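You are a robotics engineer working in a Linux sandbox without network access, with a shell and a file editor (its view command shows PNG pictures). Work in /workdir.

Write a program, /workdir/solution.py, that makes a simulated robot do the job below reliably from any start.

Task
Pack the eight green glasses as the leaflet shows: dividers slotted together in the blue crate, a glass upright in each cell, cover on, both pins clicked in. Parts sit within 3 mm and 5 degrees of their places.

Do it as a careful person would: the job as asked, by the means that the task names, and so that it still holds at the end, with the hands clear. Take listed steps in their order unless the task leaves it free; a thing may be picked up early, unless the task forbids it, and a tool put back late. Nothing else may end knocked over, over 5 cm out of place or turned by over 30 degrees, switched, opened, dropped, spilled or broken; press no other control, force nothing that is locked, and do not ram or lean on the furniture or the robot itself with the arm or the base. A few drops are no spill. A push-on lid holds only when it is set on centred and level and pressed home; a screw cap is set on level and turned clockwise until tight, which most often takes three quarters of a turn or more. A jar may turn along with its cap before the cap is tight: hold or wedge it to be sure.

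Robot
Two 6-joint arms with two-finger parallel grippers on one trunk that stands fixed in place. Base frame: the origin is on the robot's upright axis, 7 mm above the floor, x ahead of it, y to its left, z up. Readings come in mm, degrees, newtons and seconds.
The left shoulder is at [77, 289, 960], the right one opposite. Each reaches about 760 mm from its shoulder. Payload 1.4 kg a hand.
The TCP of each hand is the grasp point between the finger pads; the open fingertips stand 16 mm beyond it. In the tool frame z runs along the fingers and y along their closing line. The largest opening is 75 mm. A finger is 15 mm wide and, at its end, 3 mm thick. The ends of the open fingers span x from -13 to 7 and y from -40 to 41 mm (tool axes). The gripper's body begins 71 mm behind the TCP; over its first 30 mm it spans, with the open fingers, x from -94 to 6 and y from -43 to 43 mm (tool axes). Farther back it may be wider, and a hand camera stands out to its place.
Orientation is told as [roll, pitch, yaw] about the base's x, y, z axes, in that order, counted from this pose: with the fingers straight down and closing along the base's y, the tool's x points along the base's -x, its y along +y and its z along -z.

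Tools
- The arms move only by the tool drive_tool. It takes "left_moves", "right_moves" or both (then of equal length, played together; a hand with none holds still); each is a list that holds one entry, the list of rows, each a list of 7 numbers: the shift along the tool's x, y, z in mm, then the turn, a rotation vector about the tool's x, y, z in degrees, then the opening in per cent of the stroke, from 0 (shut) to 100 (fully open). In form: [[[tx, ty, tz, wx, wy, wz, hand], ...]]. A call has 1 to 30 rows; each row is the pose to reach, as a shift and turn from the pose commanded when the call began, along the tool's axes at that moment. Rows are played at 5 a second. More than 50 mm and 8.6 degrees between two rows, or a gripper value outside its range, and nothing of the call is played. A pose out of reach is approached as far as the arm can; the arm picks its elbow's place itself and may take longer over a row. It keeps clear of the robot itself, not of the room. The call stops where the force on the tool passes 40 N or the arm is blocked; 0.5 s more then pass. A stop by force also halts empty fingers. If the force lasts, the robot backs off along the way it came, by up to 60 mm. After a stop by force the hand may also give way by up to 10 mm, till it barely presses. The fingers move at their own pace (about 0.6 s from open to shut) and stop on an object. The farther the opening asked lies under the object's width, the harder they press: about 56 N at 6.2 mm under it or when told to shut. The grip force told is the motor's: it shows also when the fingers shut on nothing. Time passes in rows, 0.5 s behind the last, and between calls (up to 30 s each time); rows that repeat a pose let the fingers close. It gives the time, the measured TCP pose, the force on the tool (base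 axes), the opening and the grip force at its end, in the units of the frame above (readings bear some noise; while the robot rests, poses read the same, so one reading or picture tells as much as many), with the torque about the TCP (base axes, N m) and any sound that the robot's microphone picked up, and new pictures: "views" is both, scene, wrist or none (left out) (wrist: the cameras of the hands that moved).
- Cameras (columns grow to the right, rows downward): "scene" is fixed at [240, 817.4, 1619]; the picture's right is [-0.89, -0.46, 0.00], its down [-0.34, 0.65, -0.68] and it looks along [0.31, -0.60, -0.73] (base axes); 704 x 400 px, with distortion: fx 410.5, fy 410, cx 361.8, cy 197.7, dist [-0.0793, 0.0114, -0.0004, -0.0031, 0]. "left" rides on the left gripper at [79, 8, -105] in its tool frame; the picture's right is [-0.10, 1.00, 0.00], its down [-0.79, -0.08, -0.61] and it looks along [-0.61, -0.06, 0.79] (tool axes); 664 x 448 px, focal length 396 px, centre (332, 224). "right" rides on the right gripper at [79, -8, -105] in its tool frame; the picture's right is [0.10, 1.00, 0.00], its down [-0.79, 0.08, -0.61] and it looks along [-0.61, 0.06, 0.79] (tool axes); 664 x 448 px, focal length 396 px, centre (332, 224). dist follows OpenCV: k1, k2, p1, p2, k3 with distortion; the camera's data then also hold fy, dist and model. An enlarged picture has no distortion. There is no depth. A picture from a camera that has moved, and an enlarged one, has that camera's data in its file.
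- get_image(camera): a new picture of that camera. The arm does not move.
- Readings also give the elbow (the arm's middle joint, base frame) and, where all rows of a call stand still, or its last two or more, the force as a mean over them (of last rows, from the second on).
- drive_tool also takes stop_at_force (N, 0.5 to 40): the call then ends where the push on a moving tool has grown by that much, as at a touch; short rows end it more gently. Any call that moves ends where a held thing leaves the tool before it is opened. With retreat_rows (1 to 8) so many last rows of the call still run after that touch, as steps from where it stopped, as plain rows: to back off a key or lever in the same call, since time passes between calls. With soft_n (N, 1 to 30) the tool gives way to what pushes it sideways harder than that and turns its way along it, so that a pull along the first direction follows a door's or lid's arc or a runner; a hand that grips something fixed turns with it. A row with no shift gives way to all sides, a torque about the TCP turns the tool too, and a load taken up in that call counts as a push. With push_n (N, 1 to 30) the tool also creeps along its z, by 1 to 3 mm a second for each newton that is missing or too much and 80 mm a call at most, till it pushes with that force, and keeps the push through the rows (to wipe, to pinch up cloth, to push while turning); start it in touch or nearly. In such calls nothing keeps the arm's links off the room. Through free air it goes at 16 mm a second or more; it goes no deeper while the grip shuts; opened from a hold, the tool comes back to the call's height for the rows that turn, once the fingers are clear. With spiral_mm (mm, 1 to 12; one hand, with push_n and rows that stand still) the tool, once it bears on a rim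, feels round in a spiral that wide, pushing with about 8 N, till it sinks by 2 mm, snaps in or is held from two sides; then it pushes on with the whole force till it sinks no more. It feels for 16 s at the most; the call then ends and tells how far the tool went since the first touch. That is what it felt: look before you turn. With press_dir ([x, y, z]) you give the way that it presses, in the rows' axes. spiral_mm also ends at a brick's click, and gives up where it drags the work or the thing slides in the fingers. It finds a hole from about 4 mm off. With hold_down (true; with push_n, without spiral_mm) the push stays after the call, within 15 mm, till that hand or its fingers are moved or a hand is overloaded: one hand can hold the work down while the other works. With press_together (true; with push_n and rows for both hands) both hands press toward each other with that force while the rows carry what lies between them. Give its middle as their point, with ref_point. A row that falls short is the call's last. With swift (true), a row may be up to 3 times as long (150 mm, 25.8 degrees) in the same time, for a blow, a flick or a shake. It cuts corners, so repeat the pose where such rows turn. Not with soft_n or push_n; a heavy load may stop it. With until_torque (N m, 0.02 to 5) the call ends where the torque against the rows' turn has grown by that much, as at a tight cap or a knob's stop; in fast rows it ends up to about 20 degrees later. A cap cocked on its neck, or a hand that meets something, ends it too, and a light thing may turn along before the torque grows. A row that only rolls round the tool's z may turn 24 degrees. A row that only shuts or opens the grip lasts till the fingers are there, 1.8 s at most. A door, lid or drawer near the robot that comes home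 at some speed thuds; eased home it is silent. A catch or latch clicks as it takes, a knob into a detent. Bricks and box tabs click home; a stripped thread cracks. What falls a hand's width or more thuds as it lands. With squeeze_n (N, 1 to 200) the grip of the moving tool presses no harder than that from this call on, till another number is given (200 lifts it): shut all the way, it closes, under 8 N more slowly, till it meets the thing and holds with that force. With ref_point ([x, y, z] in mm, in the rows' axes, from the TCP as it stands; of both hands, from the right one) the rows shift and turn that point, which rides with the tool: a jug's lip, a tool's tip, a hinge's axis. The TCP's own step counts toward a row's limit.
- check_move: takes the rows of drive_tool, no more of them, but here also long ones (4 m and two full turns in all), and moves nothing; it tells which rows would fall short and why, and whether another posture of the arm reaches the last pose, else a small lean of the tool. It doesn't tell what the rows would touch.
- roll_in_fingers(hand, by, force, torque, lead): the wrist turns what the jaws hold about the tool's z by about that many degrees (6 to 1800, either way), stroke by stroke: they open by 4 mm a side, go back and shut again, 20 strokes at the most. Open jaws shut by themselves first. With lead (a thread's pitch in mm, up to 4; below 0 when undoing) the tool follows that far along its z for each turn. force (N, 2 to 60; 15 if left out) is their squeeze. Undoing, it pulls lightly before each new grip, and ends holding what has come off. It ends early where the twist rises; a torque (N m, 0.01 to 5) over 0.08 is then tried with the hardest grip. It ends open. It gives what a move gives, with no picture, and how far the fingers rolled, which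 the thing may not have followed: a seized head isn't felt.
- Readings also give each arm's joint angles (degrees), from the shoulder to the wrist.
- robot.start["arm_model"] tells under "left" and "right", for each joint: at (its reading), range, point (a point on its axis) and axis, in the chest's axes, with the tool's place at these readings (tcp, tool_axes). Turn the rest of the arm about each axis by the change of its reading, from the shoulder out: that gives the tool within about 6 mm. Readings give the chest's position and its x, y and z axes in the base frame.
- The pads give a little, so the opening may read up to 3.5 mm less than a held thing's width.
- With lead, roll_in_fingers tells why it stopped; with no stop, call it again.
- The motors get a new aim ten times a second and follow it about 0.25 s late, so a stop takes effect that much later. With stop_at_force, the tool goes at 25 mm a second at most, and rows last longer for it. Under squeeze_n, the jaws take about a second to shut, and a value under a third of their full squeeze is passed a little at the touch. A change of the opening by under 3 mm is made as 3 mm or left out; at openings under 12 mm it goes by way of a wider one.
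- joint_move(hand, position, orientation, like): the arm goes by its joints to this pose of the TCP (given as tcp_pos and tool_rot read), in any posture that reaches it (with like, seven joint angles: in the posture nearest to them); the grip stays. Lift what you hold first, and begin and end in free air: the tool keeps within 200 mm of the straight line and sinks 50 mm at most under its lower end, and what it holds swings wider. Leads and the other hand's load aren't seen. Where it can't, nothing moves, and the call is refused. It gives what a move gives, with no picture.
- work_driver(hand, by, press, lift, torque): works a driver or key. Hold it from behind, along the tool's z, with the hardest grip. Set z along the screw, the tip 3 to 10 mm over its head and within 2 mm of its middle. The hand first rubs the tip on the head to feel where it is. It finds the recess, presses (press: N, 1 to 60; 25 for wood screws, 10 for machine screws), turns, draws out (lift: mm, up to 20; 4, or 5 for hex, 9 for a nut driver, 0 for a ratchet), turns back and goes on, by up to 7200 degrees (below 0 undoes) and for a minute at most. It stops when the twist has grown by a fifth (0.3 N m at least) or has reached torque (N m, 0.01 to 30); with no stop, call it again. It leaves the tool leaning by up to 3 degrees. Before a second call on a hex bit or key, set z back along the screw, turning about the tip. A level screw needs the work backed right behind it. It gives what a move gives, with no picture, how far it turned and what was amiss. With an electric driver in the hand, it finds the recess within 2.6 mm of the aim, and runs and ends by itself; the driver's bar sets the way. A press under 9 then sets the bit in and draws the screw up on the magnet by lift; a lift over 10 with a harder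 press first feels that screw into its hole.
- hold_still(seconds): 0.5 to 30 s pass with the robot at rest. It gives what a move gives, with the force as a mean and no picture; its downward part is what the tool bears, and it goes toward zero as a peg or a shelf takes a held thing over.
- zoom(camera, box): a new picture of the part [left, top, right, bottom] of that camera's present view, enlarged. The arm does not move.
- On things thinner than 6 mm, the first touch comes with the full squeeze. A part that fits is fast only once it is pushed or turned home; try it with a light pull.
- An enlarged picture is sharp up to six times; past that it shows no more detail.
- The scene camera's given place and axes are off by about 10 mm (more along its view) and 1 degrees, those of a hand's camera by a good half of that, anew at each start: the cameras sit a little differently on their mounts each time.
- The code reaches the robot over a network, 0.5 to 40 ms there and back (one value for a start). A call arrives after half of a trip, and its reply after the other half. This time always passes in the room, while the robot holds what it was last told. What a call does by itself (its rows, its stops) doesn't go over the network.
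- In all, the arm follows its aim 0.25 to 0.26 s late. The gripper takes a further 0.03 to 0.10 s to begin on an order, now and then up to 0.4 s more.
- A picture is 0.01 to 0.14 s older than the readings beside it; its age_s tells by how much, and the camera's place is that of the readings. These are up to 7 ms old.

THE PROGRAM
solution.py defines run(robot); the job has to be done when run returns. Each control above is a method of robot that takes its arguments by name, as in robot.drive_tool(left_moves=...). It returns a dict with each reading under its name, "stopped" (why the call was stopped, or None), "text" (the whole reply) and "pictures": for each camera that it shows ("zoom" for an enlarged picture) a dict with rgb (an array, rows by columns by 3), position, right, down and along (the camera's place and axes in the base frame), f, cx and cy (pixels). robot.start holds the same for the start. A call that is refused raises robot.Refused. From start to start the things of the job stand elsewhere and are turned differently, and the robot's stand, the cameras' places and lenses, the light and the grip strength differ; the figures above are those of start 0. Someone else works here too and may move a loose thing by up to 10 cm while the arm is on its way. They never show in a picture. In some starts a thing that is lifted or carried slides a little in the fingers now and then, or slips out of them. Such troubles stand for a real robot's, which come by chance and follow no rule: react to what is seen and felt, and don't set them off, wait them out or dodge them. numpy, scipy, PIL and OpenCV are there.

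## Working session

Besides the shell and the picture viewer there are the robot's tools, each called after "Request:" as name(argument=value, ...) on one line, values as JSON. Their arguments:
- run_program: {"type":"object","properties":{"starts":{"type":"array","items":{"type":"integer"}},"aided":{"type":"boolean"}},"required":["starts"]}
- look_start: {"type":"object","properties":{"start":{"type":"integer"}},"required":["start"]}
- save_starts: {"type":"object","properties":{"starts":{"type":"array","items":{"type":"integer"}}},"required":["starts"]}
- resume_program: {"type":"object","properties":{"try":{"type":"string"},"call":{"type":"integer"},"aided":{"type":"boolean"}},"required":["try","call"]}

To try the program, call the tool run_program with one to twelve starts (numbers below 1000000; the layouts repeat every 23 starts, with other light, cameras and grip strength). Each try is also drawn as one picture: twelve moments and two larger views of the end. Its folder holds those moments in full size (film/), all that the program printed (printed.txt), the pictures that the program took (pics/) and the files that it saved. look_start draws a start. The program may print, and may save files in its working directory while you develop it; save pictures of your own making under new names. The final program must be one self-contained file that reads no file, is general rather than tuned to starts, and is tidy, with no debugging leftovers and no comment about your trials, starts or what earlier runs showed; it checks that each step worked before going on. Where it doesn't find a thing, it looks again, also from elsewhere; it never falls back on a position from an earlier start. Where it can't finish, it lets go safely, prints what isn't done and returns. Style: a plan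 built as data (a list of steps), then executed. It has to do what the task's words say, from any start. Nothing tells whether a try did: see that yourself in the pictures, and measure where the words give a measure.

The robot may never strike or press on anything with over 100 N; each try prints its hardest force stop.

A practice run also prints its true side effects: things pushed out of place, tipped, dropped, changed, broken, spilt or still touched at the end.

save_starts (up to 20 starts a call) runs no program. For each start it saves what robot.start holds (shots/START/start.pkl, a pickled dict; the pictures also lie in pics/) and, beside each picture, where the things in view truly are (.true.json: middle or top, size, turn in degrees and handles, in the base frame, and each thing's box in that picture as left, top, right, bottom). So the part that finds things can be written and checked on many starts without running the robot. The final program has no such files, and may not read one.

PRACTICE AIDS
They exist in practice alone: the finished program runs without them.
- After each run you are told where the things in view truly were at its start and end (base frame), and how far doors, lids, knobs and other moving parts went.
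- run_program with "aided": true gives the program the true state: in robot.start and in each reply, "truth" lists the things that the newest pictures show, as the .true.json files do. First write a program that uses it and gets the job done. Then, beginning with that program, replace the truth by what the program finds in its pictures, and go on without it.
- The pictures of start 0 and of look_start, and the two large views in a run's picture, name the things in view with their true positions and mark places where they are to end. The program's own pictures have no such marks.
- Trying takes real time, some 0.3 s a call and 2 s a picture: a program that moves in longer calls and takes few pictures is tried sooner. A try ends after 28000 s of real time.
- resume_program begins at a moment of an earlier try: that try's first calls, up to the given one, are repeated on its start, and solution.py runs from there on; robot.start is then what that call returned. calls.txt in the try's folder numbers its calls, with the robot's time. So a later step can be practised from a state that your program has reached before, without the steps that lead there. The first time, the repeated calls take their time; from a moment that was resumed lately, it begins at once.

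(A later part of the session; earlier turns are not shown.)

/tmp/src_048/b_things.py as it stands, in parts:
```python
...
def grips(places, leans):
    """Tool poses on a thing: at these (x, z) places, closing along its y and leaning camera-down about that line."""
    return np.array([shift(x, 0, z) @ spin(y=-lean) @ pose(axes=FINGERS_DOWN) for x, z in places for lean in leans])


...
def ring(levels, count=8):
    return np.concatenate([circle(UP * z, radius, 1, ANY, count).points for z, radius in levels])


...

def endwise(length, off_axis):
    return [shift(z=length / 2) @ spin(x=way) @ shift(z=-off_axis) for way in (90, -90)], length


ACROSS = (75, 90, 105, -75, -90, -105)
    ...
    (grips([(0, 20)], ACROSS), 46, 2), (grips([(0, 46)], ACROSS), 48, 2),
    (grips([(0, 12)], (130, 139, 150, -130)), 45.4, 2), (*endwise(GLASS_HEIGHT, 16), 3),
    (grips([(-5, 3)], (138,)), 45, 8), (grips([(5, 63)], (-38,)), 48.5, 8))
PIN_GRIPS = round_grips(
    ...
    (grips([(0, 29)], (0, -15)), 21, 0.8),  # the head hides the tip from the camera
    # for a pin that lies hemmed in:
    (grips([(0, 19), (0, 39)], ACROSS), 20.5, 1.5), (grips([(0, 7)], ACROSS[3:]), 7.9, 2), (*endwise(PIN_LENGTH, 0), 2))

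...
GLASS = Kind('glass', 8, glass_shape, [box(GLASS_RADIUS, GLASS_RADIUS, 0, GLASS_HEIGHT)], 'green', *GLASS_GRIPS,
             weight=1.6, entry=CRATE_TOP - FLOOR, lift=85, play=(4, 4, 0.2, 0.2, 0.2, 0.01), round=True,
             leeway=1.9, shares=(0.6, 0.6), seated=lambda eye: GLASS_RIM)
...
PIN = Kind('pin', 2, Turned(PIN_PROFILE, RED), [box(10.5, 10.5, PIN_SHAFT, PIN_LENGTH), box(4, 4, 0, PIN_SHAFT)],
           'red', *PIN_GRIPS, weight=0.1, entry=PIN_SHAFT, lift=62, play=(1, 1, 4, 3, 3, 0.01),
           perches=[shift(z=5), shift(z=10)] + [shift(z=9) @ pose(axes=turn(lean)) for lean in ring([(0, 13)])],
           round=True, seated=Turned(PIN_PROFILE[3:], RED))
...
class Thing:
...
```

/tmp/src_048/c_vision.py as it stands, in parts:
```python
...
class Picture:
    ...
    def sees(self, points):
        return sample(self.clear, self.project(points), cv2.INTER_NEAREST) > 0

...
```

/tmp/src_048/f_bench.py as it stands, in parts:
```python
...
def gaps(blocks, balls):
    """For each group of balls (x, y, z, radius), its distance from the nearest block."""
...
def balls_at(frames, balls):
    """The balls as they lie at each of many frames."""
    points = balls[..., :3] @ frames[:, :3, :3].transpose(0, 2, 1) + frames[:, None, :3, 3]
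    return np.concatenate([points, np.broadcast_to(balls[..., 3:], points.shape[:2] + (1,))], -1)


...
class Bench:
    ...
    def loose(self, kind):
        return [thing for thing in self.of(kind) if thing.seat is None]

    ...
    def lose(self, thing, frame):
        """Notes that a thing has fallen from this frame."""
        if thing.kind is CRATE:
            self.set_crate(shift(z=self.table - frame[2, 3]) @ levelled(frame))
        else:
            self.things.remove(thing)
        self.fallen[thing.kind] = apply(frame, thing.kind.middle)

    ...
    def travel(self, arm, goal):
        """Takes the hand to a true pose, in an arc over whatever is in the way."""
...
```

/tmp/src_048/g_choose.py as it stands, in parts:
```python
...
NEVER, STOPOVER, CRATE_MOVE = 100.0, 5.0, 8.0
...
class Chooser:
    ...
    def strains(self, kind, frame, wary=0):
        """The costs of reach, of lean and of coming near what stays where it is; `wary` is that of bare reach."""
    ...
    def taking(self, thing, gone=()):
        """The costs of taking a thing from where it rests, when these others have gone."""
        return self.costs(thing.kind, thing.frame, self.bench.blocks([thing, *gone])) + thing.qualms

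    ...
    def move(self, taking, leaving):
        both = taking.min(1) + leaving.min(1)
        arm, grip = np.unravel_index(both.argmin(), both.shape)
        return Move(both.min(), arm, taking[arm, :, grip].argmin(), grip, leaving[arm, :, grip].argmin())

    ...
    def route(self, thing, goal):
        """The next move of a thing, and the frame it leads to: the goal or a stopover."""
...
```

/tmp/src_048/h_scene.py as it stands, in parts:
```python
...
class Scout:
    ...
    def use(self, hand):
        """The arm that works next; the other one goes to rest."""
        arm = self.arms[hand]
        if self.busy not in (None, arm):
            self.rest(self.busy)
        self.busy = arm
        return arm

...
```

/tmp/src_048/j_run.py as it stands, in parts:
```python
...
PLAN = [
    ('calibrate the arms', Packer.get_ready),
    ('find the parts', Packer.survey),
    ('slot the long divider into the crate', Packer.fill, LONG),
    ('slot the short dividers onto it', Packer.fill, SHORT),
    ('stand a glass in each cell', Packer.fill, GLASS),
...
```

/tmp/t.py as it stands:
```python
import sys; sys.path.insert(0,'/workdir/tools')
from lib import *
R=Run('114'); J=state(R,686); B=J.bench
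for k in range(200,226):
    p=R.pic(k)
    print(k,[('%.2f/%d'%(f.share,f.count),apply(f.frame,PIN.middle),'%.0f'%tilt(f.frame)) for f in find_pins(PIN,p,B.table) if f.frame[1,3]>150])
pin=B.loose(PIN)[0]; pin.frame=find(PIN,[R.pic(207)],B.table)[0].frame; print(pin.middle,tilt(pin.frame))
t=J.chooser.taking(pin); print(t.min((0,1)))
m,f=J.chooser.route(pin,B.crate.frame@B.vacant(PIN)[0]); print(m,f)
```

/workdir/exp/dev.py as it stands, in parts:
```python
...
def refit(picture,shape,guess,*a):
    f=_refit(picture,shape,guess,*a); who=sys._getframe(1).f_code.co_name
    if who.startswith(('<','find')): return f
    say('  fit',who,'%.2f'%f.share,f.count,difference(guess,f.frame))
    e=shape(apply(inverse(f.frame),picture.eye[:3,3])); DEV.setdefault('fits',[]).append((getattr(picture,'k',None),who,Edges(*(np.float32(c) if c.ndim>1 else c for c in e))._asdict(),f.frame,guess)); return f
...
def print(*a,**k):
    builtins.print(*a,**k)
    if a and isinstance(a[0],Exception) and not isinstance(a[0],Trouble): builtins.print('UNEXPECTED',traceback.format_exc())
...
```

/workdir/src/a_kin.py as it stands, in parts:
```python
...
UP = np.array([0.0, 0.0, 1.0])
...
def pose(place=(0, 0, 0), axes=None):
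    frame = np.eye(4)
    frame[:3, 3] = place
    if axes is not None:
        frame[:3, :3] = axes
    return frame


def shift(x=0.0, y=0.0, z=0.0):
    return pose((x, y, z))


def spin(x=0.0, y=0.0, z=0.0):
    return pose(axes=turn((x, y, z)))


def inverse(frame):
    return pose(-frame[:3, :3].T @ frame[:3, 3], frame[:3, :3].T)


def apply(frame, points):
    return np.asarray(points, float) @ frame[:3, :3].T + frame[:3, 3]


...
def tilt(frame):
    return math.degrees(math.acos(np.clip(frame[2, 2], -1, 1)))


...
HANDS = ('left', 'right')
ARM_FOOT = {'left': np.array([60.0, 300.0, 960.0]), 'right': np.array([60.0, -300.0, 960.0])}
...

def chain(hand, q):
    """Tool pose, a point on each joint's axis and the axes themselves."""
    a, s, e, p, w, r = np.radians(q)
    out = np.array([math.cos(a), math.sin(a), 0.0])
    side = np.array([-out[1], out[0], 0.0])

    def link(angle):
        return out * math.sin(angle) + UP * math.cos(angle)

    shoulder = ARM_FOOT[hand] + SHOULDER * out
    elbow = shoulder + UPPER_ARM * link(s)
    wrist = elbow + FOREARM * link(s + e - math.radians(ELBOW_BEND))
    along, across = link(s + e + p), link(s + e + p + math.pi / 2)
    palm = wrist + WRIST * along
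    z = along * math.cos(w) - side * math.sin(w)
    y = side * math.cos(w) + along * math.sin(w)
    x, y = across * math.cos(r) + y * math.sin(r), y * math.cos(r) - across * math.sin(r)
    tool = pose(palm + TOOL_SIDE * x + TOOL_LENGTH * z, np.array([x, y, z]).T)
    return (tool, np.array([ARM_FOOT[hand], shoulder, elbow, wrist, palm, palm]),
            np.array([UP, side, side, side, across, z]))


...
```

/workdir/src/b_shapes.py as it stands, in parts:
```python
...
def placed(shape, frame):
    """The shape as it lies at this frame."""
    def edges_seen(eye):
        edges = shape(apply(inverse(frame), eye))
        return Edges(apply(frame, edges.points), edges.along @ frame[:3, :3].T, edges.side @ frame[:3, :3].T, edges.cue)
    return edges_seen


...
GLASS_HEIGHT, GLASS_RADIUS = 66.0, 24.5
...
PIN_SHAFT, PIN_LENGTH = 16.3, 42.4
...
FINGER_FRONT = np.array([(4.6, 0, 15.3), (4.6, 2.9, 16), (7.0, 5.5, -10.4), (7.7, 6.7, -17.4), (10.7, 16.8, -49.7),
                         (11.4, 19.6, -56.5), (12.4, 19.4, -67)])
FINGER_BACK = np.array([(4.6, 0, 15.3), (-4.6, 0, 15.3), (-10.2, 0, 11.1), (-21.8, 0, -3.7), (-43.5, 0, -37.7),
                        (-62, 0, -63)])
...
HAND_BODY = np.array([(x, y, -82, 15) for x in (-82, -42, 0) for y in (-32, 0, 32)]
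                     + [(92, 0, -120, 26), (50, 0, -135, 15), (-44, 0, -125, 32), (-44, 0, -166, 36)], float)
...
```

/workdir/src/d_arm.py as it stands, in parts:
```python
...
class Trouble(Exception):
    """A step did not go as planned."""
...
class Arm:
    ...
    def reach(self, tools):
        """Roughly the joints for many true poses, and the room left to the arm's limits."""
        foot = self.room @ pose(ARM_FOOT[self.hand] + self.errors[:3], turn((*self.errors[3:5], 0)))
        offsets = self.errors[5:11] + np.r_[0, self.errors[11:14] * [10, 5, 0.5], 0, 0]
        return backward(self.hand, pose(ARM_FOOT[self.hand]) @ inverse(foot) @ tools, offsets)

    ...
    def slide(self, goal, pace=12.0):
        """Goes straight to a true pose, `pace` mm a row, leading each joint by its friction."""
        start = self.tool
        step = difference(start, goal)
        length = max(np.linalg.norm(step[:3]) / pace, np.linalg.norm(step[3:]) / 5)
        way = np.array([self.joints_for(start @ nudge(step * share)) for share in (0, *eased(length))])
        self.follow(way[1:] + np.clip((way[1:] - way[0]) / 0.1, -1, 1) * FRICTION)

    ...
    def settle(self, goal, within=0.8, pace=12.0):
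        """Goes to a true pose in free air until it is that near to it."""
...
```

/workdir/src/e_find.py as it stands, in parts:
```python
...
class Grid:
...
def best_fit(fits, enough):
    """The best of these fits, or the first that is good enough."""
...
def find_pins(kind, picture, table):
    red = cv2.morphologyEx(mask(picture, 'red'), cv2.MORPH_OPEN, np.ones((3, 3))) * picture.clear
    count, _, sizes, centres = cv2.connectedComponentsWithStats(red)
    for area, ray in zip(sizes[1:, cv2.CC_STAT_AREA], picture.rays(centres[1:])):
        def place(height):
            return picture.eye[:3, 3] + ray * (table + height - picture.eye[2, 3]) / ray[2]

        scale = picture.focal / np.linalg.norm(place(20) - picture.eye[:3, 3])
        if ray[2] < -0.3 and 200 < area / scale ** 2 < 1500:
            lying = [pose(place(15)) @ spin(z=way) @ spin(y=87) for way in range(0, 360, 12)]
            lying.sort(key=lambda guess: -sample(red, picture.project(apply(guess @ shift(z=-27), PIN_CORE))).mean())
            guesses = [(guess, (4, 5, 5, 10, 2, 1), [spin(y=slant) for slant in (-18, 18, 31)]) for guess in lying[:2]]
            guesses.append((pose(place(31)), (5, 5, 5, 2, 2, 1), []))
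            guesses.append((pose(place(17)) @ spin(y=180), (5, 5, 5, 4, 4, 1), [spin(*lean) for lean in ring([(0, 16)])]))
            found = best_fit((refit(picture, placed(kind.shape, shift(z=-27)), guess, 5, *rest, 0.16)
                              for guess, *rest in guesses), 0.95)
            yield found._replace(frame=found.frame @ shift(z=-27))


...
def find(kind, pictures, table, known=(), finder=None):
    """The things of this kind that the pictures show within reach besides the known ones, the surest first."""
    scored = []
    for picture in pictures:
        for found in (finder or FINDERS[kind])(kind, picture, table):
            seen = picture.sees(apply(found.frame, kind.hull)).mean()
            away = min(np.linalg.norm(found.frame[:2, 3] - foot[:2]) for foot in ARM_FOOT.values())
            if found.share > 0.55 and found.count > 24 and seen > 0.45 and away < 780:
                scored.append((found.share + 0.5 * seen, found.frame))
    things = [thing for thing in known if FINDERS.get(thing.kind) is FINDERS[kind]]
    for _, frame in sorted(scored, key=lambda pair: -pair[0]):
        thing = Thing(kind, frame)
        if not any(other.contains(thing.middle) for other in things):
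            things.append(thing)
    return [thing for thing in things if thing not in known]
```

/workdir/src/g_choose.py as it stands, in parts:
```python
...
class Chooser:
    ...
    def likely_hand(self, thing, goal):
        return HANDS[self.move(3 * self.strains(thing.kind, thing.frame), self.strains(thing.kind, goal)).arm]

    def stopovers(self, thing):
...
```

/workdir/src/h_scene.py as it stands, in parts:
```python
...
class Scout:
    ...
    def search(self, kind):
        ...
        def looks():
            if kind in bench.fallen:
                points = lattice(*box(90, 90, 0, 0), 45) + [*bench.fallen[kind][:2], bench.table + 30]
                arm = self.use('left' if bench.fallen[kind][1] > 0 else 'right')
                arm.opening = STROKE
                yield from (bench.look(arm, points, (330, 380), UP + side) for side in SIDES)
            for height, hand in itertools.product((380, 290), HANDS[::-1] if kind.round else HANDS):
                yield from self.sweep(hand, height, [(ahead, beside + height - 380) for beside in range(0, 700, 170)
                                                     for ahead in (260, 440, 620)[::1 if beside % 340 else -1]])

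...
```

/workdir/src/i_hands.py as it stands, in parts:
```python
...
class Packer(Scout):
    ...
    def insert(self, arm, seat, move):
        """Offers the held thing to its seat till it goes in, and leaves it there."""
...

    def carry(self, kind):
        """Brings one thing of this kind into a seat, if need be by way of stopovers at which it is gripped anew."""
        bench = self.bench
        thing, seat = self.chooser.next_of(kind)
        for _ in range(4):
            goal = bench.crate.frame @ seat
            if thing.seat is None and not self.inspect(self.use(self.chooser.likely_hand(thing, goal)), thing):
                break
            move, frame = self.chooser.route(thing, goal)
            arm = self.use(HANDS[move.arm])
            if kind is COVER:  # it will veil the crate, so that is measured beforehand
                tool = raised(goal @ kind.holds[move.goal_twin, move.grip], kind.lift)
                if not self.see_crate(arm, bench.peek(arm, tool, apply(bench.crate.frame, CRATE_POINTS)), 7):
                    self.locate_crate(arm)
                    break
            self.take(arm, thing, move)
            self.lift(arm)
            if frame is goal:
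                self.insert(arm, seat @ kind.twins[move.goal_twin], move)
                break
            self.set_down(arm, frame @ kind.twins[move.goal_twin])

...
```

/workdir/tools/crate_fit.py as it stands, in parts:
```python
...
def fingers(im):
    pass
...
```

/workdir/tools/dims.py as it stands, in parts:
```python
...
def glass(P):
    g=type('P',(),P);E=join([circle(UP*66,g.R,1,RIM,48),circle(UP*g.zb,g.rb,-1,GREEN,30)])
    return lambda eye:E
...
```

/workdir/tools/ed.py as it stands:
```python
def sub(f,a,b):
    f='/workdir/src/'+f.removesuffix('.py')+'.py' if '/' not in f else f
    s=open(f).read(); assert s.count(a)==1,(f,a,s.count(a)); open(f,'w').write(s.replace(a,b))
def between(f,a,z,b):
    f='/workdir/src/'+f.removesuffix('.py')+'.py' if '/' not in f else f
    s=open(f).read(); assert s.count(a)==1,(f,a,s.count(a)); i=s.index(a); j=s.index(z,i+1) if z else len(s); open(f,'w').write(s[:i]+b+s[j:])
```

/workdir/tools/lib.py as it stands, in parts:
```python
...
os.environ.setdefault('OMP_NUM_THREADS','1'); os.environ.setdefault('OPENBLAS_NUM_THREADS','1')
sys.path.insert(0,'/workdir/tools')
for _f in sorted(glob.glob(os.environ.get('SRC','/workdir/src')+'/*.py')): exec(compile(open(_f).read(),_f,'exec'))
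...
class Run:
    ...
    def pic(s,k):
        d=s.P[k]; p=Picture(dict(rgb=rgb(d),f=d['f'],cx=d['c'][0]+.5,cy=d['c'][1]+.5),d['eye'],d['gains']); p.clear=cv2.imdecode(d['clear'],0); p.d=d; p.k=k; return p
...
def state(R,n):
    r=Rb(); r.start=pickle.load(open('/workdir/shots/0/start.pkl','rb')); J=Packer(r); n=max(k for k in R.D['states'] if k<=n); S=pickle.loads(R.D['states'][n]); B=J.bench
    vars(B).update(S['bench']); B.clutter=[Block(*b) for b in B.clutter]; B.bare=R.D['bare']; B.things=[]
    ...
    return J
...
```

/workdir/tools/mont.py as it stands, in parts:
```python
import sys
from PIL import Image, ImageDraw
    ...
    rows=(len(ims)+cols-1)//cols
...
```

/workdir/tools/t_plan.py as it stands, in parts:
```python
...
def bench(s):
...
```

View /workdir/view/a.png

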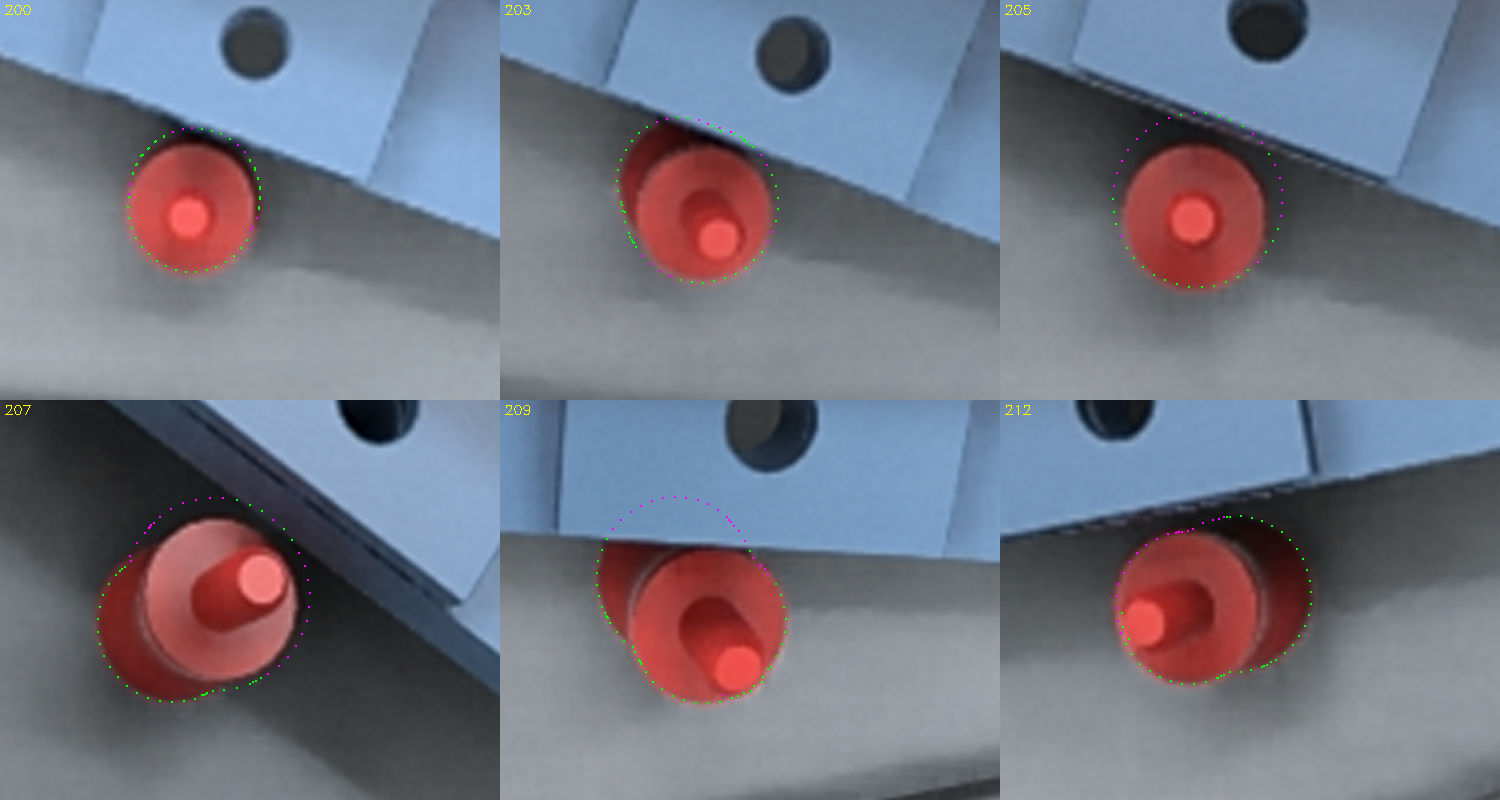

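```bash
cd /workdir && cat > /tmp/e.py <<'EOF'
import sys; sys.path.insert(0,'/workdir/tools')
from ed import *
sub('src/e_find.py', '''            guesses.append((pose(place(31)), (5, 5, 5, 2, 2, 1), []))
            guesses.append((pose(place(17)) @ spin(y=180), (5, 5, 5, 4, 4, 1), [spin(*lean) for lean in ring([(0, 16)])]))
''','''            guesses += [(pose(place(height)) @ spin(y=lean) @ shift(z=rise), (5, 5, ZF, 2, 2, 1), [])  # in its holder, on its head
                        for height, lean, rise in ((HH, 0, 0), (17, 180, 0))]
''')
EOF
python3 /tmp/e.py; grep -n "HOLDER_SIZE =\|^BOARD\|HOLDER_SIZE,\|BOARD =" src/*.py | head; cat > tools/t_pins.py <<'EOF'
"""loose pins in past pictures against the truth"""
from lib import *
import lib
def go(d):
    R=Run(d); out=[]; B=state(R,10000).bench
    ks=[k for k,q in enumerate(R.P) if not q['held'] and k>26]
    first=[t for t in R.P[30]['truth'] if 'locking' in t['name']]
    for k in ks:
        q=R.P[k]; T=[t for t in q['truth'] or [] if 'locking' in t['name'] and t['centre'][2]<B.table+40]
        T=[t for t in T if (lambda v:v[2]>0 and abs(v[0]/v[2])<.7 and -.5<v[1]/v[2]<.1 and (v[2]<300 or k<42))(apply(inverse(q['eye']),t['centre']))]
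        if not T: continue
        p=R.pic(k); T=[t for t in T if p.sees(np.array(t['centre'])+ring([(-12,14),(18,14)])).all()]
        if not T: continue
        for v,(zf,hh) in enumerate(VAR):
            lib.ZF,lib.HH=zf,hh
            F=list(find_pins(PIN,p,B.table))
            for t in T:
                f=[f for f in F if np.linalg.norm(apply(f.frame,PIN.middle)-t['centre'])<25]
                if f: out.append((v,t['tilt'],tilt(f[0].frame),f[0].share,k<42,apply(f[0].frame,(0,0,27))[2]-B.table,d[5:],k))
    return out
VAR=[(5,31),(1,37),(2,37)]
from multiprocessing import Pool
with Pool(8) as P: A=sum(P.map(go,[d for a in sys.argv[1:] for d in sorted(glob.glob(f'runs/{a}*'))]),[])
for v in range(len(VAR)):
    for name,lo,hi in (('up',0,20),('lying',60,120),('down',160,181)):
        for far in (0,1):
            a=[r for r in A if r[0]==v and lo<=r[1]<hi and r[4]==far]
            if a: print(VAR[v],name,'far' if far else 'near',len(a),'right',sum(abs(r[1]-r[2])<25 and r[3]>.55 for r in a),'share %.2f z %.1f+-%.1f'%(np.mean([r[3] for r in a]),np.median([r[5] for r in a]),np.std([r[5] for r in a])),'wrong',[(r[6][-3:],r[7],round(r[2])) for r in a if abs(r[1]-r[2])>25 and r[3]>.55][:8])
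EOF
time python3 tools/t_pins.py 052 049
```

```text
src/b_shapes.py:190:BOARD = 8.0
src/b_shapes.py:194:HOLDER_SIZE, HOLDER_HOLE = (40.4, 10.4, 17.0), 30.0
(5, 31) up near 45 right 43 share 0.89 z 32.6+-2.3 wrong []
(5, 31) up far 26 right 26 share 0.97 z 30.7+-0.7 wrong []
(5, 31) lying near 284 right 255 share 0.86 z 14.1+-3.3 wrong [('117', 233, 119), ('109', 113, 0)]
(5, 31) lying far 70 right 66 share 0.94 z 12.9+-0.8 wrong [('100', 33, 71), ('109', 37, 87)]
(5, 31) down near 28 right 14 share 0.62 z 16.8+-6.5 wrong [('114', 203, 3), ('114', 205, 0), ('114', 207, 2), ('114', 210, 0), ('114', 219, 1), ('114', 223, 0), ('114', 227, 2), ('114', 234, 2)]
(1, 37) up near 45 right 44 share 0.89 z 36.5+-0.3 wrong []
(1, 37) up far 26 right 26 share 0.98 z 36.9+-0.0 wrong []
(1, 37) lying near 284 right 255 share 0.86 z 14.1+-3.5 wrong [('117', 233, 119)]
(1, 37) lying far 70 right 66 share 0.94 z 12.9+-0.8 wrong [('100', 33, 71), ('109', 37, 87)]
(1, 37) down near 28 right 16 share 0.58 z 17.0+-7.0 wrong [('114', 210, 0), ('114', 223, 0), ('114', 227, 2)]
(2, 37) up near 45 right 44 share 0.90 z 35.7+-2.7 wrong []
(2, 37) up far 26 right 26 share 0.98 z 36.7+-0.2 wrong []
(2, 37) lying near 284 right 255 share 0.86 z 14.1+-3.6 wrong [('117', 233, 119)]
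(2, 37) lying far 70 right 66 share 0.94 z 12.9+-0.8 wrong [('100', 33, 71), ('109', 37, 87)]
(2, 37) down near 28 right 16 share 0.59 z 16.9+-7.1 wrong [('114', 205, 0), ('114', 210, 0), ('114', 223, 0)]
real	0m46.874s
user	1m31.031s
sys	0m0.710s
```

```bash
cd /workdir && cat > /tmp/e.py <<'EOF'
import sys; sys.path.insert(0,'/workdir/tools')
from ed import *
between('src/e_find.py', '''            guesses += [(pose(place(height))''','''            found = best_fit((refit(picture, placed(kind.shape, shift(z=-27))''',
'''            guesses.append((pose(place(37)), (5, 5, 1.2, 2, 2, 1), []))  # in its holder
            guesses.append((pose(place(17)) @ spin(y=180), (5, 5, 3, 2, 2, 1), []))  # on its head
''')
EOF
python3 /tmp/e.py; sed -n '/^def find_pins/,/^def find_holders/p' src/e_find.py; sed -i 's/R.pic(207)/R.pic(212)/; s/range(200,226)/range(0)/' /tmp/t.py; python3 /tmp/t.py
```

```text
def find_pins(kind, picture, table):
    red = cv2.morphologyEx(mask(picture, 'red'), cv2.MORPH_OPEN, np.ones((3, 3))) * picture.clear
    count, _, sizes, centres = cv2.connectedComponentsWithStats(red)
    for area, ray in zip(sizes[1:, cv2.CC_STAT_AREA], picture.rays(centres[1:])):
        def place(height):
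            return picture.eye[:3, 3] + ray * (table + height - picture.eye[2, 3]) / ray[2]

        scale = picture.focal / np.linalg.norm(place(20) - picture.eye[:3, 3])
        if ray[2] < -0.3 and 200 < area / scale ** 2 < 1500:
            lying = [pose(place(15)) @ spin(z=way) @ spin(y=87) for way in range(0, 360, 12)]
            lying.sort(key=lambda guess: -sample(red, picture.project(apply(guess @ shift(z=-27), PIN_CORE))).mean())
            guesses = [(guess, (4, 5, 5, 10, 2, 1), [spin(y=slant) for slant in (-18, 18, 31)]) for guess in lying[:2]]
            guesses.append((pose(place(37)), (5, 5, 1.2, 2, 2, 1), []))  # in its holder
            guesses.append((pose(place(17)) @ spin(y=180), (5, 5, 3, 2, 2, 1), []))  # on its head
            found = best_fit((refit(picture, placed(kind.shape, shift(z=-27)), guess, 5, *rest, 0.16)
                              for guess, *rest in guesses), 0.95)
            yield found._replace(frame=found.frame @ shift(z=-27))


def find_holders(kind, picture, table):
[519.12 248.3  758.53] 178.10684965431116
[100.  100.  100.  100.  100.  100.  100.  100.  100.  100.  100.  100.  100.  100.  100.  100.  100.  100.  100.5 100.5 100.8 100.8 101.5 101.5 101.5 101.5 101.5 101.5 101.5 101.5 101.5 101.5 101.5
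 101.5 102.  102.  102.  102.  102. ]Traceback (most recent call last):
  File "/tmp/t.py", line 9, in <module>
    m,f=J.chooser.route(pin,B.crate.frame@B.vacant(PIN)[0]); print(m,f)
        ~~~~~~~~~~~~~~~^^^^^^^^^^^^^^^^^^^^^^^^^^^^^^^^^^^^
  File "/workdir/src/g_choose.py", line 137, in route
    raise Trouble(f'no hand can take the {thing.kind.name} to its place')
lib.Trouble: no hand can take the pin to its place
```

```bash
cd /workdir && cat > /tmp/e.py <<'EOF'
import sys; sys.path.insert(0,'/workdir/tools')
from ed import *
sub('src/b_things.py', '''    # for a pin that lies hemmed in:
    (grips([(0, 19), (0, 39)], ACROSS), 20.5, 1.5), (grips([(0, 7)], ACROSS[3:]), 7.9, 2), (*endwise(PIN_LENGTH, 0), 2))''',
'''    # for a pin that lies hemmed in or stands on its head:
    (grips([(0, 19), (0, 39)], ACROSS), 20.5, 1.5), (*endwise(PIN_LENGTH, 0), 2),
    (grips([(0, 7)], (*ACROSS[3:], 125, 135, -135, -145)), 7.9, 2))''')
EOF
python3 /tmp/e.py; python3 /tmp/t.py; cat exp/e46.py
```

```text
[519.12 248.3  758.53] 178.10684965431116
[100.   100.   100.   100.   100.   100.   100.   100.   100.   100.   100.   100.   100.   100.   100.   100.   100.   100.   100.5  100.5  100.8  100.8  101.5  101.5  101.5  101.5  101.5  101.5
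 101.5  101.5  101.5  101.5  101.5  101.5  102.   102.   102.   102.   102.     6.18   4.75   4.59   4.23]
Move(cost=np.float64(9.691069220419356), arm=np.int64(0), twin=np.int64(11), grip=np.int64(39), goal_twin=np.int64(0)) [[ -0.     1.    -0.   356.  ]
 [ -0.05  -0.    -1.   196.96]
 [ -1.     0.     0.05 745.29]
 [  0.     0.     0.     1.  ]]

RESUME=[('045_start63',752),('045_start71',588)]
del PLAN[5:7]; del PLAN[2:4]
def fresh(J):
    for t in J.bench.things: t.qualms=0.
    return True
PLAN.insert(2,('first',fresh))
```

```bash
cd /workdir && cat > /tmp/e.py <<'EOF'
import sys; sys.path.insert(0,'/workdir/tools')
from ed import *
sub('src/b_things.py', '''def endwise(length, off_axis):
    return [shift(z=length / 2) @ spin(x=way) @ shift(z=-off_axis) for way in (90, -90)], length
''','''def endwise(length, off_axis):
    return [shift(z=length / 2) @ spin(x=way) @ off_axis for way in (90, -90)], length
''')
sub('src/b_things.py','''(*endwise(GLASS_HEIGHT, 16), 3),
''','''(*endwise(GLASS_HEIGHT, shift(z=-16)), 3),
    (*endwise(GLASS_HEIGHT, spin(y=5) @ shift(-9, 0, -23)), 6),
''')
sub('src/b_things.py','endwise(PIN_LENGTH, 0)','endwise(PIN_LENGTH, np.eye(4))')
sub('src/a_kin.py','''def chain(hand, q):''','''def nearest_hand(point):
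    return 'left' if point[1] > 0 else 'right'


def chain(hand, q):''')
sub('src/h_scene.py',"""self.use('left' if bench.fallen[kind][1] > 0 else 'right')""","self.use(nearest_hand(bench.fallen[kind]))")
sub('src/e_find.py',"""            away = min(np.linalg.norm(found.frame[:2, 3] - foot[:2]) for foot in ARM_FOOT.values())
""","""            away = np.hypot(*found.frame[:2, 3] - ARM_FOOT[nearest_hand(found.frame[:, 3])][:2])
""")
sub('src/g_choose.py','''        return HANDS[self.move(3 * self.strains(thing.kind, thing.frame), self.strains(thing.kind, goal)).arm]
''','''        move = self.move(3 * self.strains(thing.kind, thing.frame), self.strains(thing.kind, goal))
        return HANDS[move.arm] if move.cost < 3 * NEVER else nearest_hand(thing.middle)
''')
EOF
python3 /tmp/e.py; cat > /tmp/t.py <<'EOF'
import sys; sys.path.insert(0,'/workdir/tools')
from lib import *
R=Run('122'); J=state(R,620); B=J.bench; g=B.loose(GLASS)[0]
F=g.frame
for dx in (-30,-20,-10,-5,0,5,10):
    g.frame=shift(dx)@F; t=J.chooser.taking(g); print(dx,t.min(),np.unravel_index(t.argmin(),t.shape))
EOF
python3 /tmp/t.py; cat > exp/e114.py <<'EOF'

RESUME=[('052_start114',680),('052_start122',620)]
del PLAN[2:4]
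EOF
./build.sh exp/dev.py exp/e114.py
```

```text
-30 5.077286334508258 (np.int64(1), np.int64(22), np.int64(44))
-20 8.316862506280808 (np.int64(1), np.int64(21), np.int64(46))
-10 8.64189970655209 (np.int64(1), np.int64(21), np.int64(46))
-5 100.0 (np.int64(0), np.int64(0), np.int64(0))
0 100.0 (np.int64(0), np.int64(0), np.int64(0))
5 100.0 (np.int64(0), np.int64(0), np.int64(0))
10 100.0 (np.int64(0), np.int64(0), np.int64(0))
2481 solution.py
```

```bash
cd /workdir && cat > /tmp/t.py <<'EOF'
import sys; sys.path.insert(0,'/workdir/tools')
from lib import *
R=Run('122'); J=state(R,620); B=J.bench; g=B.loose(GLASS)[0]; a=J.arms['right']
F=pose(g.middle)@spin(x=-88)@shift(z=-33); F=Thing(GLASS,F).frame
for x,z in ((-9,-23),(-12,-22),(-14,-20),(-6,-26)):
  for ang in (0,2,4,6):
    G=endwise(66,spin(y=ang)@shift(x,0,z))[0][0]
    for tw in (20,21,22):
        T=F@GLASS.twins[tw]@G; l=180-tilt(T)
        if 52<l<63: print(x,z,ang,'lean %.0f'%l,a.reach(np.array([T,shift(z=85)@T]))[1],gaps(B.fixed,balls_at(T[None],HAND_BODY)),apply(T,(0,0,16))-g.middle)
print(FINGER_FRONT,FINGER_BACK)
EOF
python3 /tmp/t.py
```

```text
-9 -23 0 lean 60 [15.51 10.86] [-4.93] [-1.56 -0.39 11.29]
-9 -23 2 lean 58 [9.08 0.47] [0.83] [-1.17 -0.4  11.33]
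-9 -23 4 lean 56 [ -1.22 -15.46] [6.59] [-0.77 -0.4  11.37]
-9 -23 6 lean 54 [-15.51 -21.53] [12.34] [-0.37 -0.4  11.39]
-12 -22 0 lean 60 [13.3   7.72] [-2.84] [ 0.8  -0.47 13.38]
-12 -22 2 lean 58 [ 5.96 -7.63] [2.85] [ 1.27 -0.47 13.35]
-12 -22 4 lean 56 [-12.18 -17.63] [8.52] [ 1.74 -0.46 13.3 ]
-12 -22 6 lean 54 [-17.53 -23.78] [14.18] [ 2.2  -0.46 13.23]
-14 -20 0 lean 60 [10.41  3.71] [-2.11] [ 3.54 -0.49 14.12]
-14 -20 2 lean 58 [  1.55 -13.92] [3.48] [ 4.03 -0.49 13.98]
-14 -20 4 lean 56 [-14.33 -19.84] [9.06] [ 4.51 -0.48 13.83]
-14 -20 6 lean 54 [-19.72 -26.03] [14.62] [ 4.99 -0.48 13.67]
-6 -26 0 lean 60 [19.05 15.14] [-6.03] [-5.66 -0.36 10.19]
-6 -26 2 lean 58 [13.56  7.22] [-0.12] [-5.3  -0.36 10.38]
-6 -26 4 lean 56 [  6.07 -12.18] [5.78] [-4.94 -0.37 10.56]
-6 -26 6 lean 54 [-12.27 -18.2 ] [11.68] [-4.56 -0.37 10.73]
[[  4.6   0.   15.3]
 [  4.6   2.9  16. ]
 [  7.    5.5 -10.4]
 [  7.7   6.7 -17.4]
 [ 10.7  16.8 -49.7]
 [ 11.4  19.6 -56.5]
 [ 12.4  19.4 -67. ]] [[  4.6   0.   15.3]
 [ -4.6   0.   15.3]
 [-10.2   0.   11.1]
 [-21.8   0.   -3.7]
 [-43.5   0.  -37.7]
 [-62.    0.  -63. ]]
```

```bash
cd /workdir && cat > /tmp/e.py <<'EOF'
import sys; sys.path.insert(0,'/workdir/tools')
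from ed import *
sub('src/b_things.py','''@ spin(x=way) @ off_axis for way''','''@ spin(x=way) @ shift(z=-off_axis) for way''')
sub('src/b_things.py','''(*endwise(GLASS_HEIGHT, shift(z=-16)), 3),
    (*endwise(GLASS_HEIGHT, spin(y=5) @ shift(-9, 0, -23)), 6),
''','''(*endwise(GLASS_HEIGHT, 16), 3),
''')
sub('src/b_things.py','endwise(PIN_LENGTH, np.eye(4))','endwise(PIN_LENGTH, 0)')
sub('src/i_hands.py','''    def carry(self, kind):''','''    def rake(self, arm, glass):
        """Rolls a glass that lies too far off to be gripped toward the arm, under the shut fingers."""
        x, y, _ = glass.middle - ARM_FOOT[arm.hand]
        top = pose(glass.middle + UP * GLASS_RADIUS) @ spin(z=math.degrees(math.atan2(y, x)))
        slant = grips([(0, 0)], [72])[0] @ spin(z=70)
        overlap = max((reach for reach in range(8, 22, 2) if arm.reach(top @ shift(reach - 15) @ slant)[1] > 3), default=0)
        if not overlap:
            raise Trouble('a glass has rolled out of reach')
        arm.opening = 0
        self.bench.travel(arm, top @ shift(-50, 0, 35) @ slant)
        arm.settle(top @ shift(overlap - 15, 0, 18) @ slant, 2)
        arm.slide(top @ shift(overlap - 15, 0, -2) @ slant, 5)
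        arm.slide(top @ shift(-40, 0, 0) @ slant, 10)
        arm.slide(top @ shift(-60, 0, 50) @ slant)
        self.bench.lose(glass, glass.frame)

    def carry(self, kind):''')
sub('src/i_hands.py','''                break
            move, frame = self.chooser.route(thing, goal)
''','''                break
            if kind is GLASS and tilt(thing.frame) > 45 and self.chooser.strains(kind, thing.frame).min() >= NEVER:
                self.rake(self.busy, thing)
                break
            move, frame = self.chooser.route(thing, goal)
''')
EOF
python3 /tmp/e.py; ./build.sh exp/dev.py exp/e114.py
```

```text
2499 solution.py
```

Request:
resume_program(try="052_start122", call=620, aided=true)

```text
start 122: the program ran to its end; ended at 1973 s after 990 calls; force stops 0; side effects: none; picture: runs/053_start122/film.png
truly, at the start (base frame, mm): blue glass crate middle [469.0, 109.0, 767.0], turned 6.0 degrees; long divider middle [420.0, 432.0, 772.0], turned 5.0 degrees; short divider middle [491.0, 481.0, 772.0], turned 5.0 degrees; short divider middle [342.0, 467.0, 772.0], turned 5.0 degrees; short divider middle [413.0, 516.0, 772.0], turned 5.0 degrees; green dessert glass middle [569.0, -84.0, 777.0], turned 140.0 degrees; green dessert glass middle [595.0, -243.0, 785.0], turned -78.0 degrees; green dessert glass middle [650.0, -317.0, 785.0], turned 155.0 degrees; green dessert glass middle [451.0, -81.0, 777.0], turned 82.0 degrees; green dessert glass middle [524.0, -229.0, 785.0], turned 13.0 degrees; green dessert glass middle [508.0, -336.0, 785.0], turned 175.0 degrees; green dessert glass middle [422.0, -197.0, 785.0], turned -78.0 degrees; green dessert glass middle [439.0, -275.0, 785.0], turned -78.0 degrees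; clear crate cover middle [429.0, 337.0, 784.0], turned 5.0 degrees; red locking pin middle [363.0, -235.0, 761.0], turned 115.0 degrees; red locking pin middle [444.0, -325.0, 761.0], turned 17.0 degrees
truly, at the end (base frame, mm): blue glass crate middle [356.0, 73.0, 767.0], turned -98.0 degrees; long divider middle [356.0, 73.0, 768.0], turned -98.0 degrees; short divider middle [356.0, 74.0, 768.0], turned -8.0 degrees; short divider middle [365.0, 137.0, 768.0], turned -8.0 degrees; short divider middle [347.0, 10.0, 768.0], turned -8.0 degrees; green dessert glass middle [390.0, 101.0, 781.0], turned 150.0 degrees; green dessert glass middle [330.0, 110.0, 781.0], turned -56.0 degrees; green dessert glass middle [398.0, 165.0, 781.0], turned -168.0 degrees; green dessert glass middle [382.0, 37.0, 781.0], turned 84.0 degrees; green dessert glass middle [339.0, 174.0, 781.0], turned 42.0 degrees; green dessert glass middle [322.0, 46.0, 781.0], turned -153.0 degrees; green dessert glass middle [314.0, -17.0, 781.0], turned -66.0 degrees; green dessert glass middle [373.0, -26.0, 781.0], turned -125.0 degrees; clear crate cover middle [356.0, 73.0, 812.0], turned -98.0 degrees; red locking pin middle [377.0, 224.0, 789.0], turned 54.0 degrees; red locking pin middle [335.0, -78.0, 789.0], turned -79.0 degrees
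```

```bash
cd /workdir && python3 tools/s.py 053; python3 tools/fin.py 053; cat > /tmp/t.py <<'EOF'
import sys; sys.path.insert(0,'/workdir/tools')
from lib import *
R=Run('122'); last=None
for k,d in enumerate(R.P):
    T=[(t['centre'],t['yaw'],t['tilt']) for t in d['truth'] or [] if 'dessert' in t['name'] and t['centre'][0]>450]
    if T and T!=last: print(k,d['n'],T); last=T
EOF
python3 /tmp/t.py | head -30; head -30 runs/053_start122/out.txt | cut -c1-160
```

```text
122:  < resumed 052_start122 620> Rgl50> Lgl41 <c656p8 the glass is not where it was> Lgl41.......................... <c1248p101 the glass does not go into its seat>> Lgl31 <c1268p104 the glass is not where it was> Lgl31> Lgl20.@ Lco5.@ Rpi17> Lpi31!!. push!!!!*! Rpi32!!. push!!*!@ [1973s p173 cpu 32] 
053_start122 lo 0.0/0/0 | sh 1.0/0/0 | gl 1.9/0/0 | co 0.0/0/0 | pi 0.2/0/0 0.2/0/0
0 622 [([783.0, -243.0, 766.0], 163.0, 87)]
1 629 [([756.0, -241.0, 766.0], -1.0, 88)]
5 641 [([756.0, -238.0, 863.0], -1.0, 88)]
6 643 [([569.0, 4.0, 862.0], 35.0, 87)]
7 654 [([556.0, 4.0, 766.0], 34.0, 88)]
11 671 [([556.0, 3.0, 766.0], 34.0, 88)]
13 682 [([556.0, 0.0, 850.0], 34.0, 88)]
102 1252 [([550.0, -1.0, 854.0], 35.0, 87)]
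103 1266 [([553.0, -4.0, 766.0], 38.0, 88)]
108 1292 [([552.0, -5.0, 766.0], 40.0, 88)]
109 1296 [([550.0, -10.0, 850.0], 38.0, 88)]
110 1298 [([531.0, 102.0, 864.0], -145.0, 1)]
111 1311 [([529.0, 105.0, 777.0], -144.0, 0)]
115 1334 [([524.0, 104.0, 863.0], -144.0, 0)]
resumed 052_start122 620
[620 0s p-1] CARRY glass 1 call 620 cpu 1
[622 842s p0]   fit see_thing 0.82 150 [ 5.  -4.2 -2.9 -5.  -5.3  0. ]
[629 859s p1] CARRY glass 1 call 629 cpu 3
[631 862s p2]   fit see_thing 0.96 170 [ 0.9  2.6 -1.8 -0.1  0.   0. ]
[631 862s p2] ROUTE call 631 cpu 3
[631 862s p2] TAKE right glass [ 759.1 -236.7  770.5] tilt 90 lean 50 cost 9.2 grip 44
[633 869s p3]   fit see_thing 0.84 92 [-1.   2.4 -3.2 -0.1  0.9  0. ]
[637 873s p4]   fit see_thing 0.56 85 [-0.6 -0.1  1.2 -0.3 -0.2 -0. ]
[639 877s p4] take -> width 65.1 lag [-0.1  0.4 -0.4  0.3  0.1 -0.1]
[641 879s p5]   fit see_held 0.72 88 [-0.5  0.  -1.4  0.8 -0.3  1.8]
[641 879s p5] see_held -> width 65.1 true-est [ -7.8 -10.   -4.6] yaw 7.0 tilt 88/87.8
[641 879s p5] SET_DOWN [576.5 -16.6 766.3]
[643 884s p6]   fit see_held 0.85 105 [-0.9  0.8  1.9 -0.1 -0.3 -0.4]
[643 884s p6] see_held -> width 65.1 true-est [ 2.4 -1.   0.2] yaw 6.8 tilt 87/88.0
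[654 905s p7]   fit see_thing 0.92 168 [ 9.1  2.1 -0.2 -3.4  1.2 -0. ]
[654 905s p7] ROUTE call 654 cpu 6
[654 905s p7] TAKE left glass [554.9   9.2 763.7] tilt 86 lean 41 cost 6.2 grip 2
[656 910s p8]   fit see_thing 0.38 56 [-2.   2.2  1.3  0.3  3.1 -0. ]
the glass is not where it was
[658 913s p8] CARRY glass 1 call 658 cpu 7
[660 917s p9]   fit see_thing 0.84 152 [-0.6  1.5  0.3 -0.5  1.  -0. ]
[660 917s p9] ROUTE call 660 cpu 7
[660 917s p9] TAKE left glass [554.6   9.2 765.3] tilt 86 lean 41 cost 7.9 grip 2
[662 922s p10]   fit see_thing 0.33 47 [-0.4  0.6  0.9  0.5  1.4 -0. ]
[671 931s p11]   fit see_thing 0.87 68 [ 0.9  0.4 -0.  -0.5 -0.2  0. ]
[678 937s p12]   fit see_thing 0.92 78 [ 0.2 -0.2 -0.1  0.6 -0.4 -0. ]
[680 940s p12] take -> width 46.5 lag [ 0.1  0.1 -0.2 -0.2  0.   0.1]
[682 942s p13]   fit see_held 0.90 61 [ 0.1 -0.   0.8  0.7 -1.1  0.7]
[682 942s p13] see_held -> width 46.5 true-est [-0.5  0.4 -0.5] yaw 9.7 tilt 88/88.7
```

Request:
resume_program(try="052_start114", call=680, aided=true)

```text
start 114: the program ran to its end; ended at 1981 s after 702 calls; force stops 0; side effects: none; picture: runs/054_start114/film.png
truly, at the start (base frame, mm): blue glass crate middle [503.0, 66.0, 760.0], turned 85.0 degrees; long divider middle [461.0, 441.0, 765.0], turned 8.0 degrees; short divider middle [529.0, 493.0, 765.0], turned 8.0 degrees; short divider middle [381.0, 471.0, 765.0], turned 8.0 degrees; short divider middle [449.0, 524.0, 765.0], turned 8.0 degrees; green dessert glass middle [638.0, -170.0, 778.0], turned -159.0 degrees; green dessert glass middle [643.0, -240.0, 778.0], turned -83.0 degrees; green dessert glass middle [710.0, -336.0, 775.0], turned -119.0 degrees; green dessert glass middle [554.0, -170.0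, 778.0], turned -83.0 degrees; green dessert glass middle [563.0, -250.0, 778.0], turned -83.0 degrees; green dessert glass middle [573.0, -338.0, 778.0], turned -159.0 degrees; green dessert glass middle [441.0, -178.0, 778.0], turned -173.0 degrees; green dessert glass middle [495.0, -235.0, 778.0], turned 179.0 degrees; clear crate cover middle [476.0, 346.0, 778.0], turned 8.0 degrees; red locking pin middle [361.0, -306.0, 747.0], turned -1.0 degrees; red locking pin middle [421.0, -231.0, 755.0], turned -167.0 degrees
truly, at the end (base frame, mm): blue glass crate middle [503.0, 66.0, 760.0], turned 85.0 degrees; long divider middle [502.0, 67.0, 761.0], turned -95.0 degrees; short divider middle [497.0, 3.0, 761.0], turned -5.0 degrees; green dessert glass middle [535.0, 96.0, 774.0], turned -140.0 degrees; green dessert glass middle [476.0, 101.0, 774.0], turned -49.0 degrees; green dessert glass middle [482.0, 165.0, 774.0], turned -67.0 degrees; green dessert glass middle [524.0, -31.0, 774.0], turned -67.0 degrees; green dessert glass middle [471.0, 37.0, 774.0], turned -61.0 degrees; green dessert glass middle [530.0, 32.0, 774.0], turned -120.0 degrees; green dessert glass middle [540.0, 159.0, 774.0], turned -159.0 degrees; green dessert glass middle [465.0, -27.0, 774.0], turned -153.0 degrees; clear crate cover middle [503.0, 66.0, 806.0], turned -95.0 degrees; red locking pin middle [489.0, -85.0, 783.0], turned -179.0 degrees; divider board middle [466.0, 411.0, 747.0], turned -82.0 degrees
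```

```bash
cd /workdir && sed -n 31,62p runs/053_start122/out.txt | cut -c1-170; python3 tools/s.py 054; head -60 runs/054_start114/out.txt | cut -c1-170; python3 tools/v.py 122:14,16,17
```

```text
[684 947s p14]   fit see_held 0.90 45 [ 0.3  0.  -0.7  0.3  0.9  0.3]
[684 947s p14] see_held -> width 46.5 true-est [ 0.3  1.1 -0.8] yaw 24.2 tilt 1/1.3
[684 947s p14]   fit see_crate 0.93 209 [ 0.7 -1.   0.3 -0.1 -0.2  0.2]
[690 954s p15]   fit see_held 0.92 46 [ 0.1 -0.1 -0.2 -0.1 -0.  -0.2]
[690 954s p15] see_held -> width 46.5 true-est [ 0.2 -0.9 -1.6] yaw 25.4 tilt 1/1.1
[690 954s p15]   fit see_crate 0.91 171 [-0.5  0.  -0.3  0.   0.  -0. ]
[697 958s p16]   fit see_held 0.90 45 [ 0.  -0.1 -0.  -0.1 -0.  -0.2]
[697 958s p16] see_held -> width 46.5 true-est [ 0.8 -1.2 -1.6] yaw 24.4 tilt 0/0.6
[697 958s p16]   fit see_crate 0.91 172 [-0.5  0.5  0.2  0.   0.  -0. ]
[700 962s p17]   fit see_held 0.94 64 [-0.   0.   0.1  0.  -0.7 -0. ]
[700 962s p17] see_held -> width 46.5 true-est [ 0.   0.1 -1.2] yaw 25.1 tilt 0/0.7
[700 962s p17]   fit see_crate 0.91 141 [ 0.7 -0.4 -0.2 -0.  -0.1 -0. ]
[707 971s p17] offer -> False (0, 0, 0) 18.8
[710 974s p18]   fit see_held 0.94 47 [-0.1  0.1  0.1  0.3  0.8  0.4]
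[710 974s p18] see_held -> width 46.5 true-est [-1.  -1.  -1.7] yaw 25.1 tilt 1/1.8
[710 974s p18]   fit see_crate 0.94 210 [ 0.6 -0.2  0.2 -0.   0.  -0. ]
[716 980s p19]   fit see_held 0.80 40 [ 0.2 -0.  -0.3 -0.4 -0.2 -0.4]
[716 980s p19] see_held -> width 46.5 true-est [ 1.6 -0.7 -1.6] yaw 25.1 tilt 1/1.2
[716 980s p19]   fit see_crate 0.92 169 [-1.3  0.5 -0.3 -0.   0.   0.1]
[722 985s p20]   fit see_held 0.90 45 [ 0.  -0.  -0.   0.1  0.1  0. ]
[722 985s p20] see_held -> width 46.5 true-est [-1.  -0.5 -1.8] yaw 24.6 tilt 0/0.6
[722 985s p20]   fit see_crate 0.93 175 [ 0.7 -0.2  0.3  0.   0.  -0.1]
[725 988s p21]   fit see_held 0.93 63 [-0.2 -0.   0.2 -0.  -0.6 -0. ]
[725 988s p21] see_held -> width 46.5 true-est [ 0.6 -1.1 -1. ] yaw 25.0 tilt 0/0.9
[725 988s p21]   fit see_crate 0.94 145 [-0.4  0.2 -0.1 -0.  -0.1  0. ]
[732 997s p21] offer -> False (0, 0, 0) 18.8
[735 1000s p22]   fit see_held 0.96 48 [ 0.   0.1 -0.   0.2  0.6  0.3]
[735 1000s p22] see_held -> width 46.5 true-est [-1.1 -0.6 -1.7] yaw 25.0 tilt 1/1.5
[735 1000s p22]   fit see_crate 0.93 206 [ 0.7 -0.6  0.3 -0.   0.  -0.1]
[740 1006s p23]   fit see_held 0.86 43 [ 0.  -0.1 -0.1 -0.2  0.1 -0.2]
[740 1006s p23] see_held -> width 46.5 true-est [ 0.5 -1.4 -1.4] yaw 25.0 tilt 0/0.9
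[740 1006s p23]   fit see_crate 0.93 174 [-0.7  0.6 -0.3  0.  -0.   0.1]
114:  < resumed 052_start114 680>@ <c690p4 the glass does not show in its seat> <c828p68 no glass is to be seen> <c966p132 no glass is to be seen> <c1380p324 Not done: stand a glass in each cell; put the cover on; click both pins in; take> [1981s p324 cpu 120] {'no glass is to be seen': 5}
resumed 052_start114 680
[680 0s p-1] LOCATE_CRATE left
[682 972s p0]   fit see_crate 1.00 266 [-1.1 -1.8  1.9 -0.4  0.5  0.1]
[682 972s p0] locate_crate -> [503.8  69.1 736.2] 85.37111209055097
[682 972s p0]   fit seat_seen 0.00 0 [0. 0. 0. 0. 0. 0.]
[684 974s p1]   fit see_crate 0.87 196 [-0.   0.1  0.6 -0.2 -0.1 -0.1]
[684 974s p1]   fit seat_seen 0.00 0 [0. 0. 0. 0. 0. 0.]
[686 976s p2]   fit see_crate 0.90 239 [-0.7  1.3  0.3  0.6  0.3  0.1]
[686 976s p2]   fit seat_seen 0.00 0 [0. 0. 0. 0. 0. 0.]
[688 978s p3]   fit see_crate 0.95 211 [ 0.9 -1.8 -0.7 -0.9 -0.  -0.1]
[688 978s p3]   fit seat_seen 0.00 0 [0. 0. 0. 0. 0. 0.]
[690 980s p4]   fit see_crate 0.92 217 [-0.5  0.1  0.3  0.5 -0.1  0. ]
[690 980s p4]   fit seat_seen 0.00 0 [0. 0. 0. 0. 0. 0.]
the glass does not show in its seat
[828 1181s p68] CARRY glass 1 call 828 cpu 26
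no glass is to be seen
[966 1380s p132] CARRY glass 1 call 966 cpu 50
no glass is to be seen
[1104 1580s p196] CARRY glass 1 call 1104 cpu 74
no glass is to be seen
[1242 1778s p260] CARRY glass 1 call 1242 cpu 97
no glass is to be seen
[1380 1976s p324] CARRY glass 1 call 1380 cpu 121
no glass is to be seen
Not done: stand a glass in each cell; put the cover on; click both pins in; take the hands away
[1382 1981s p324] cpu 120
```

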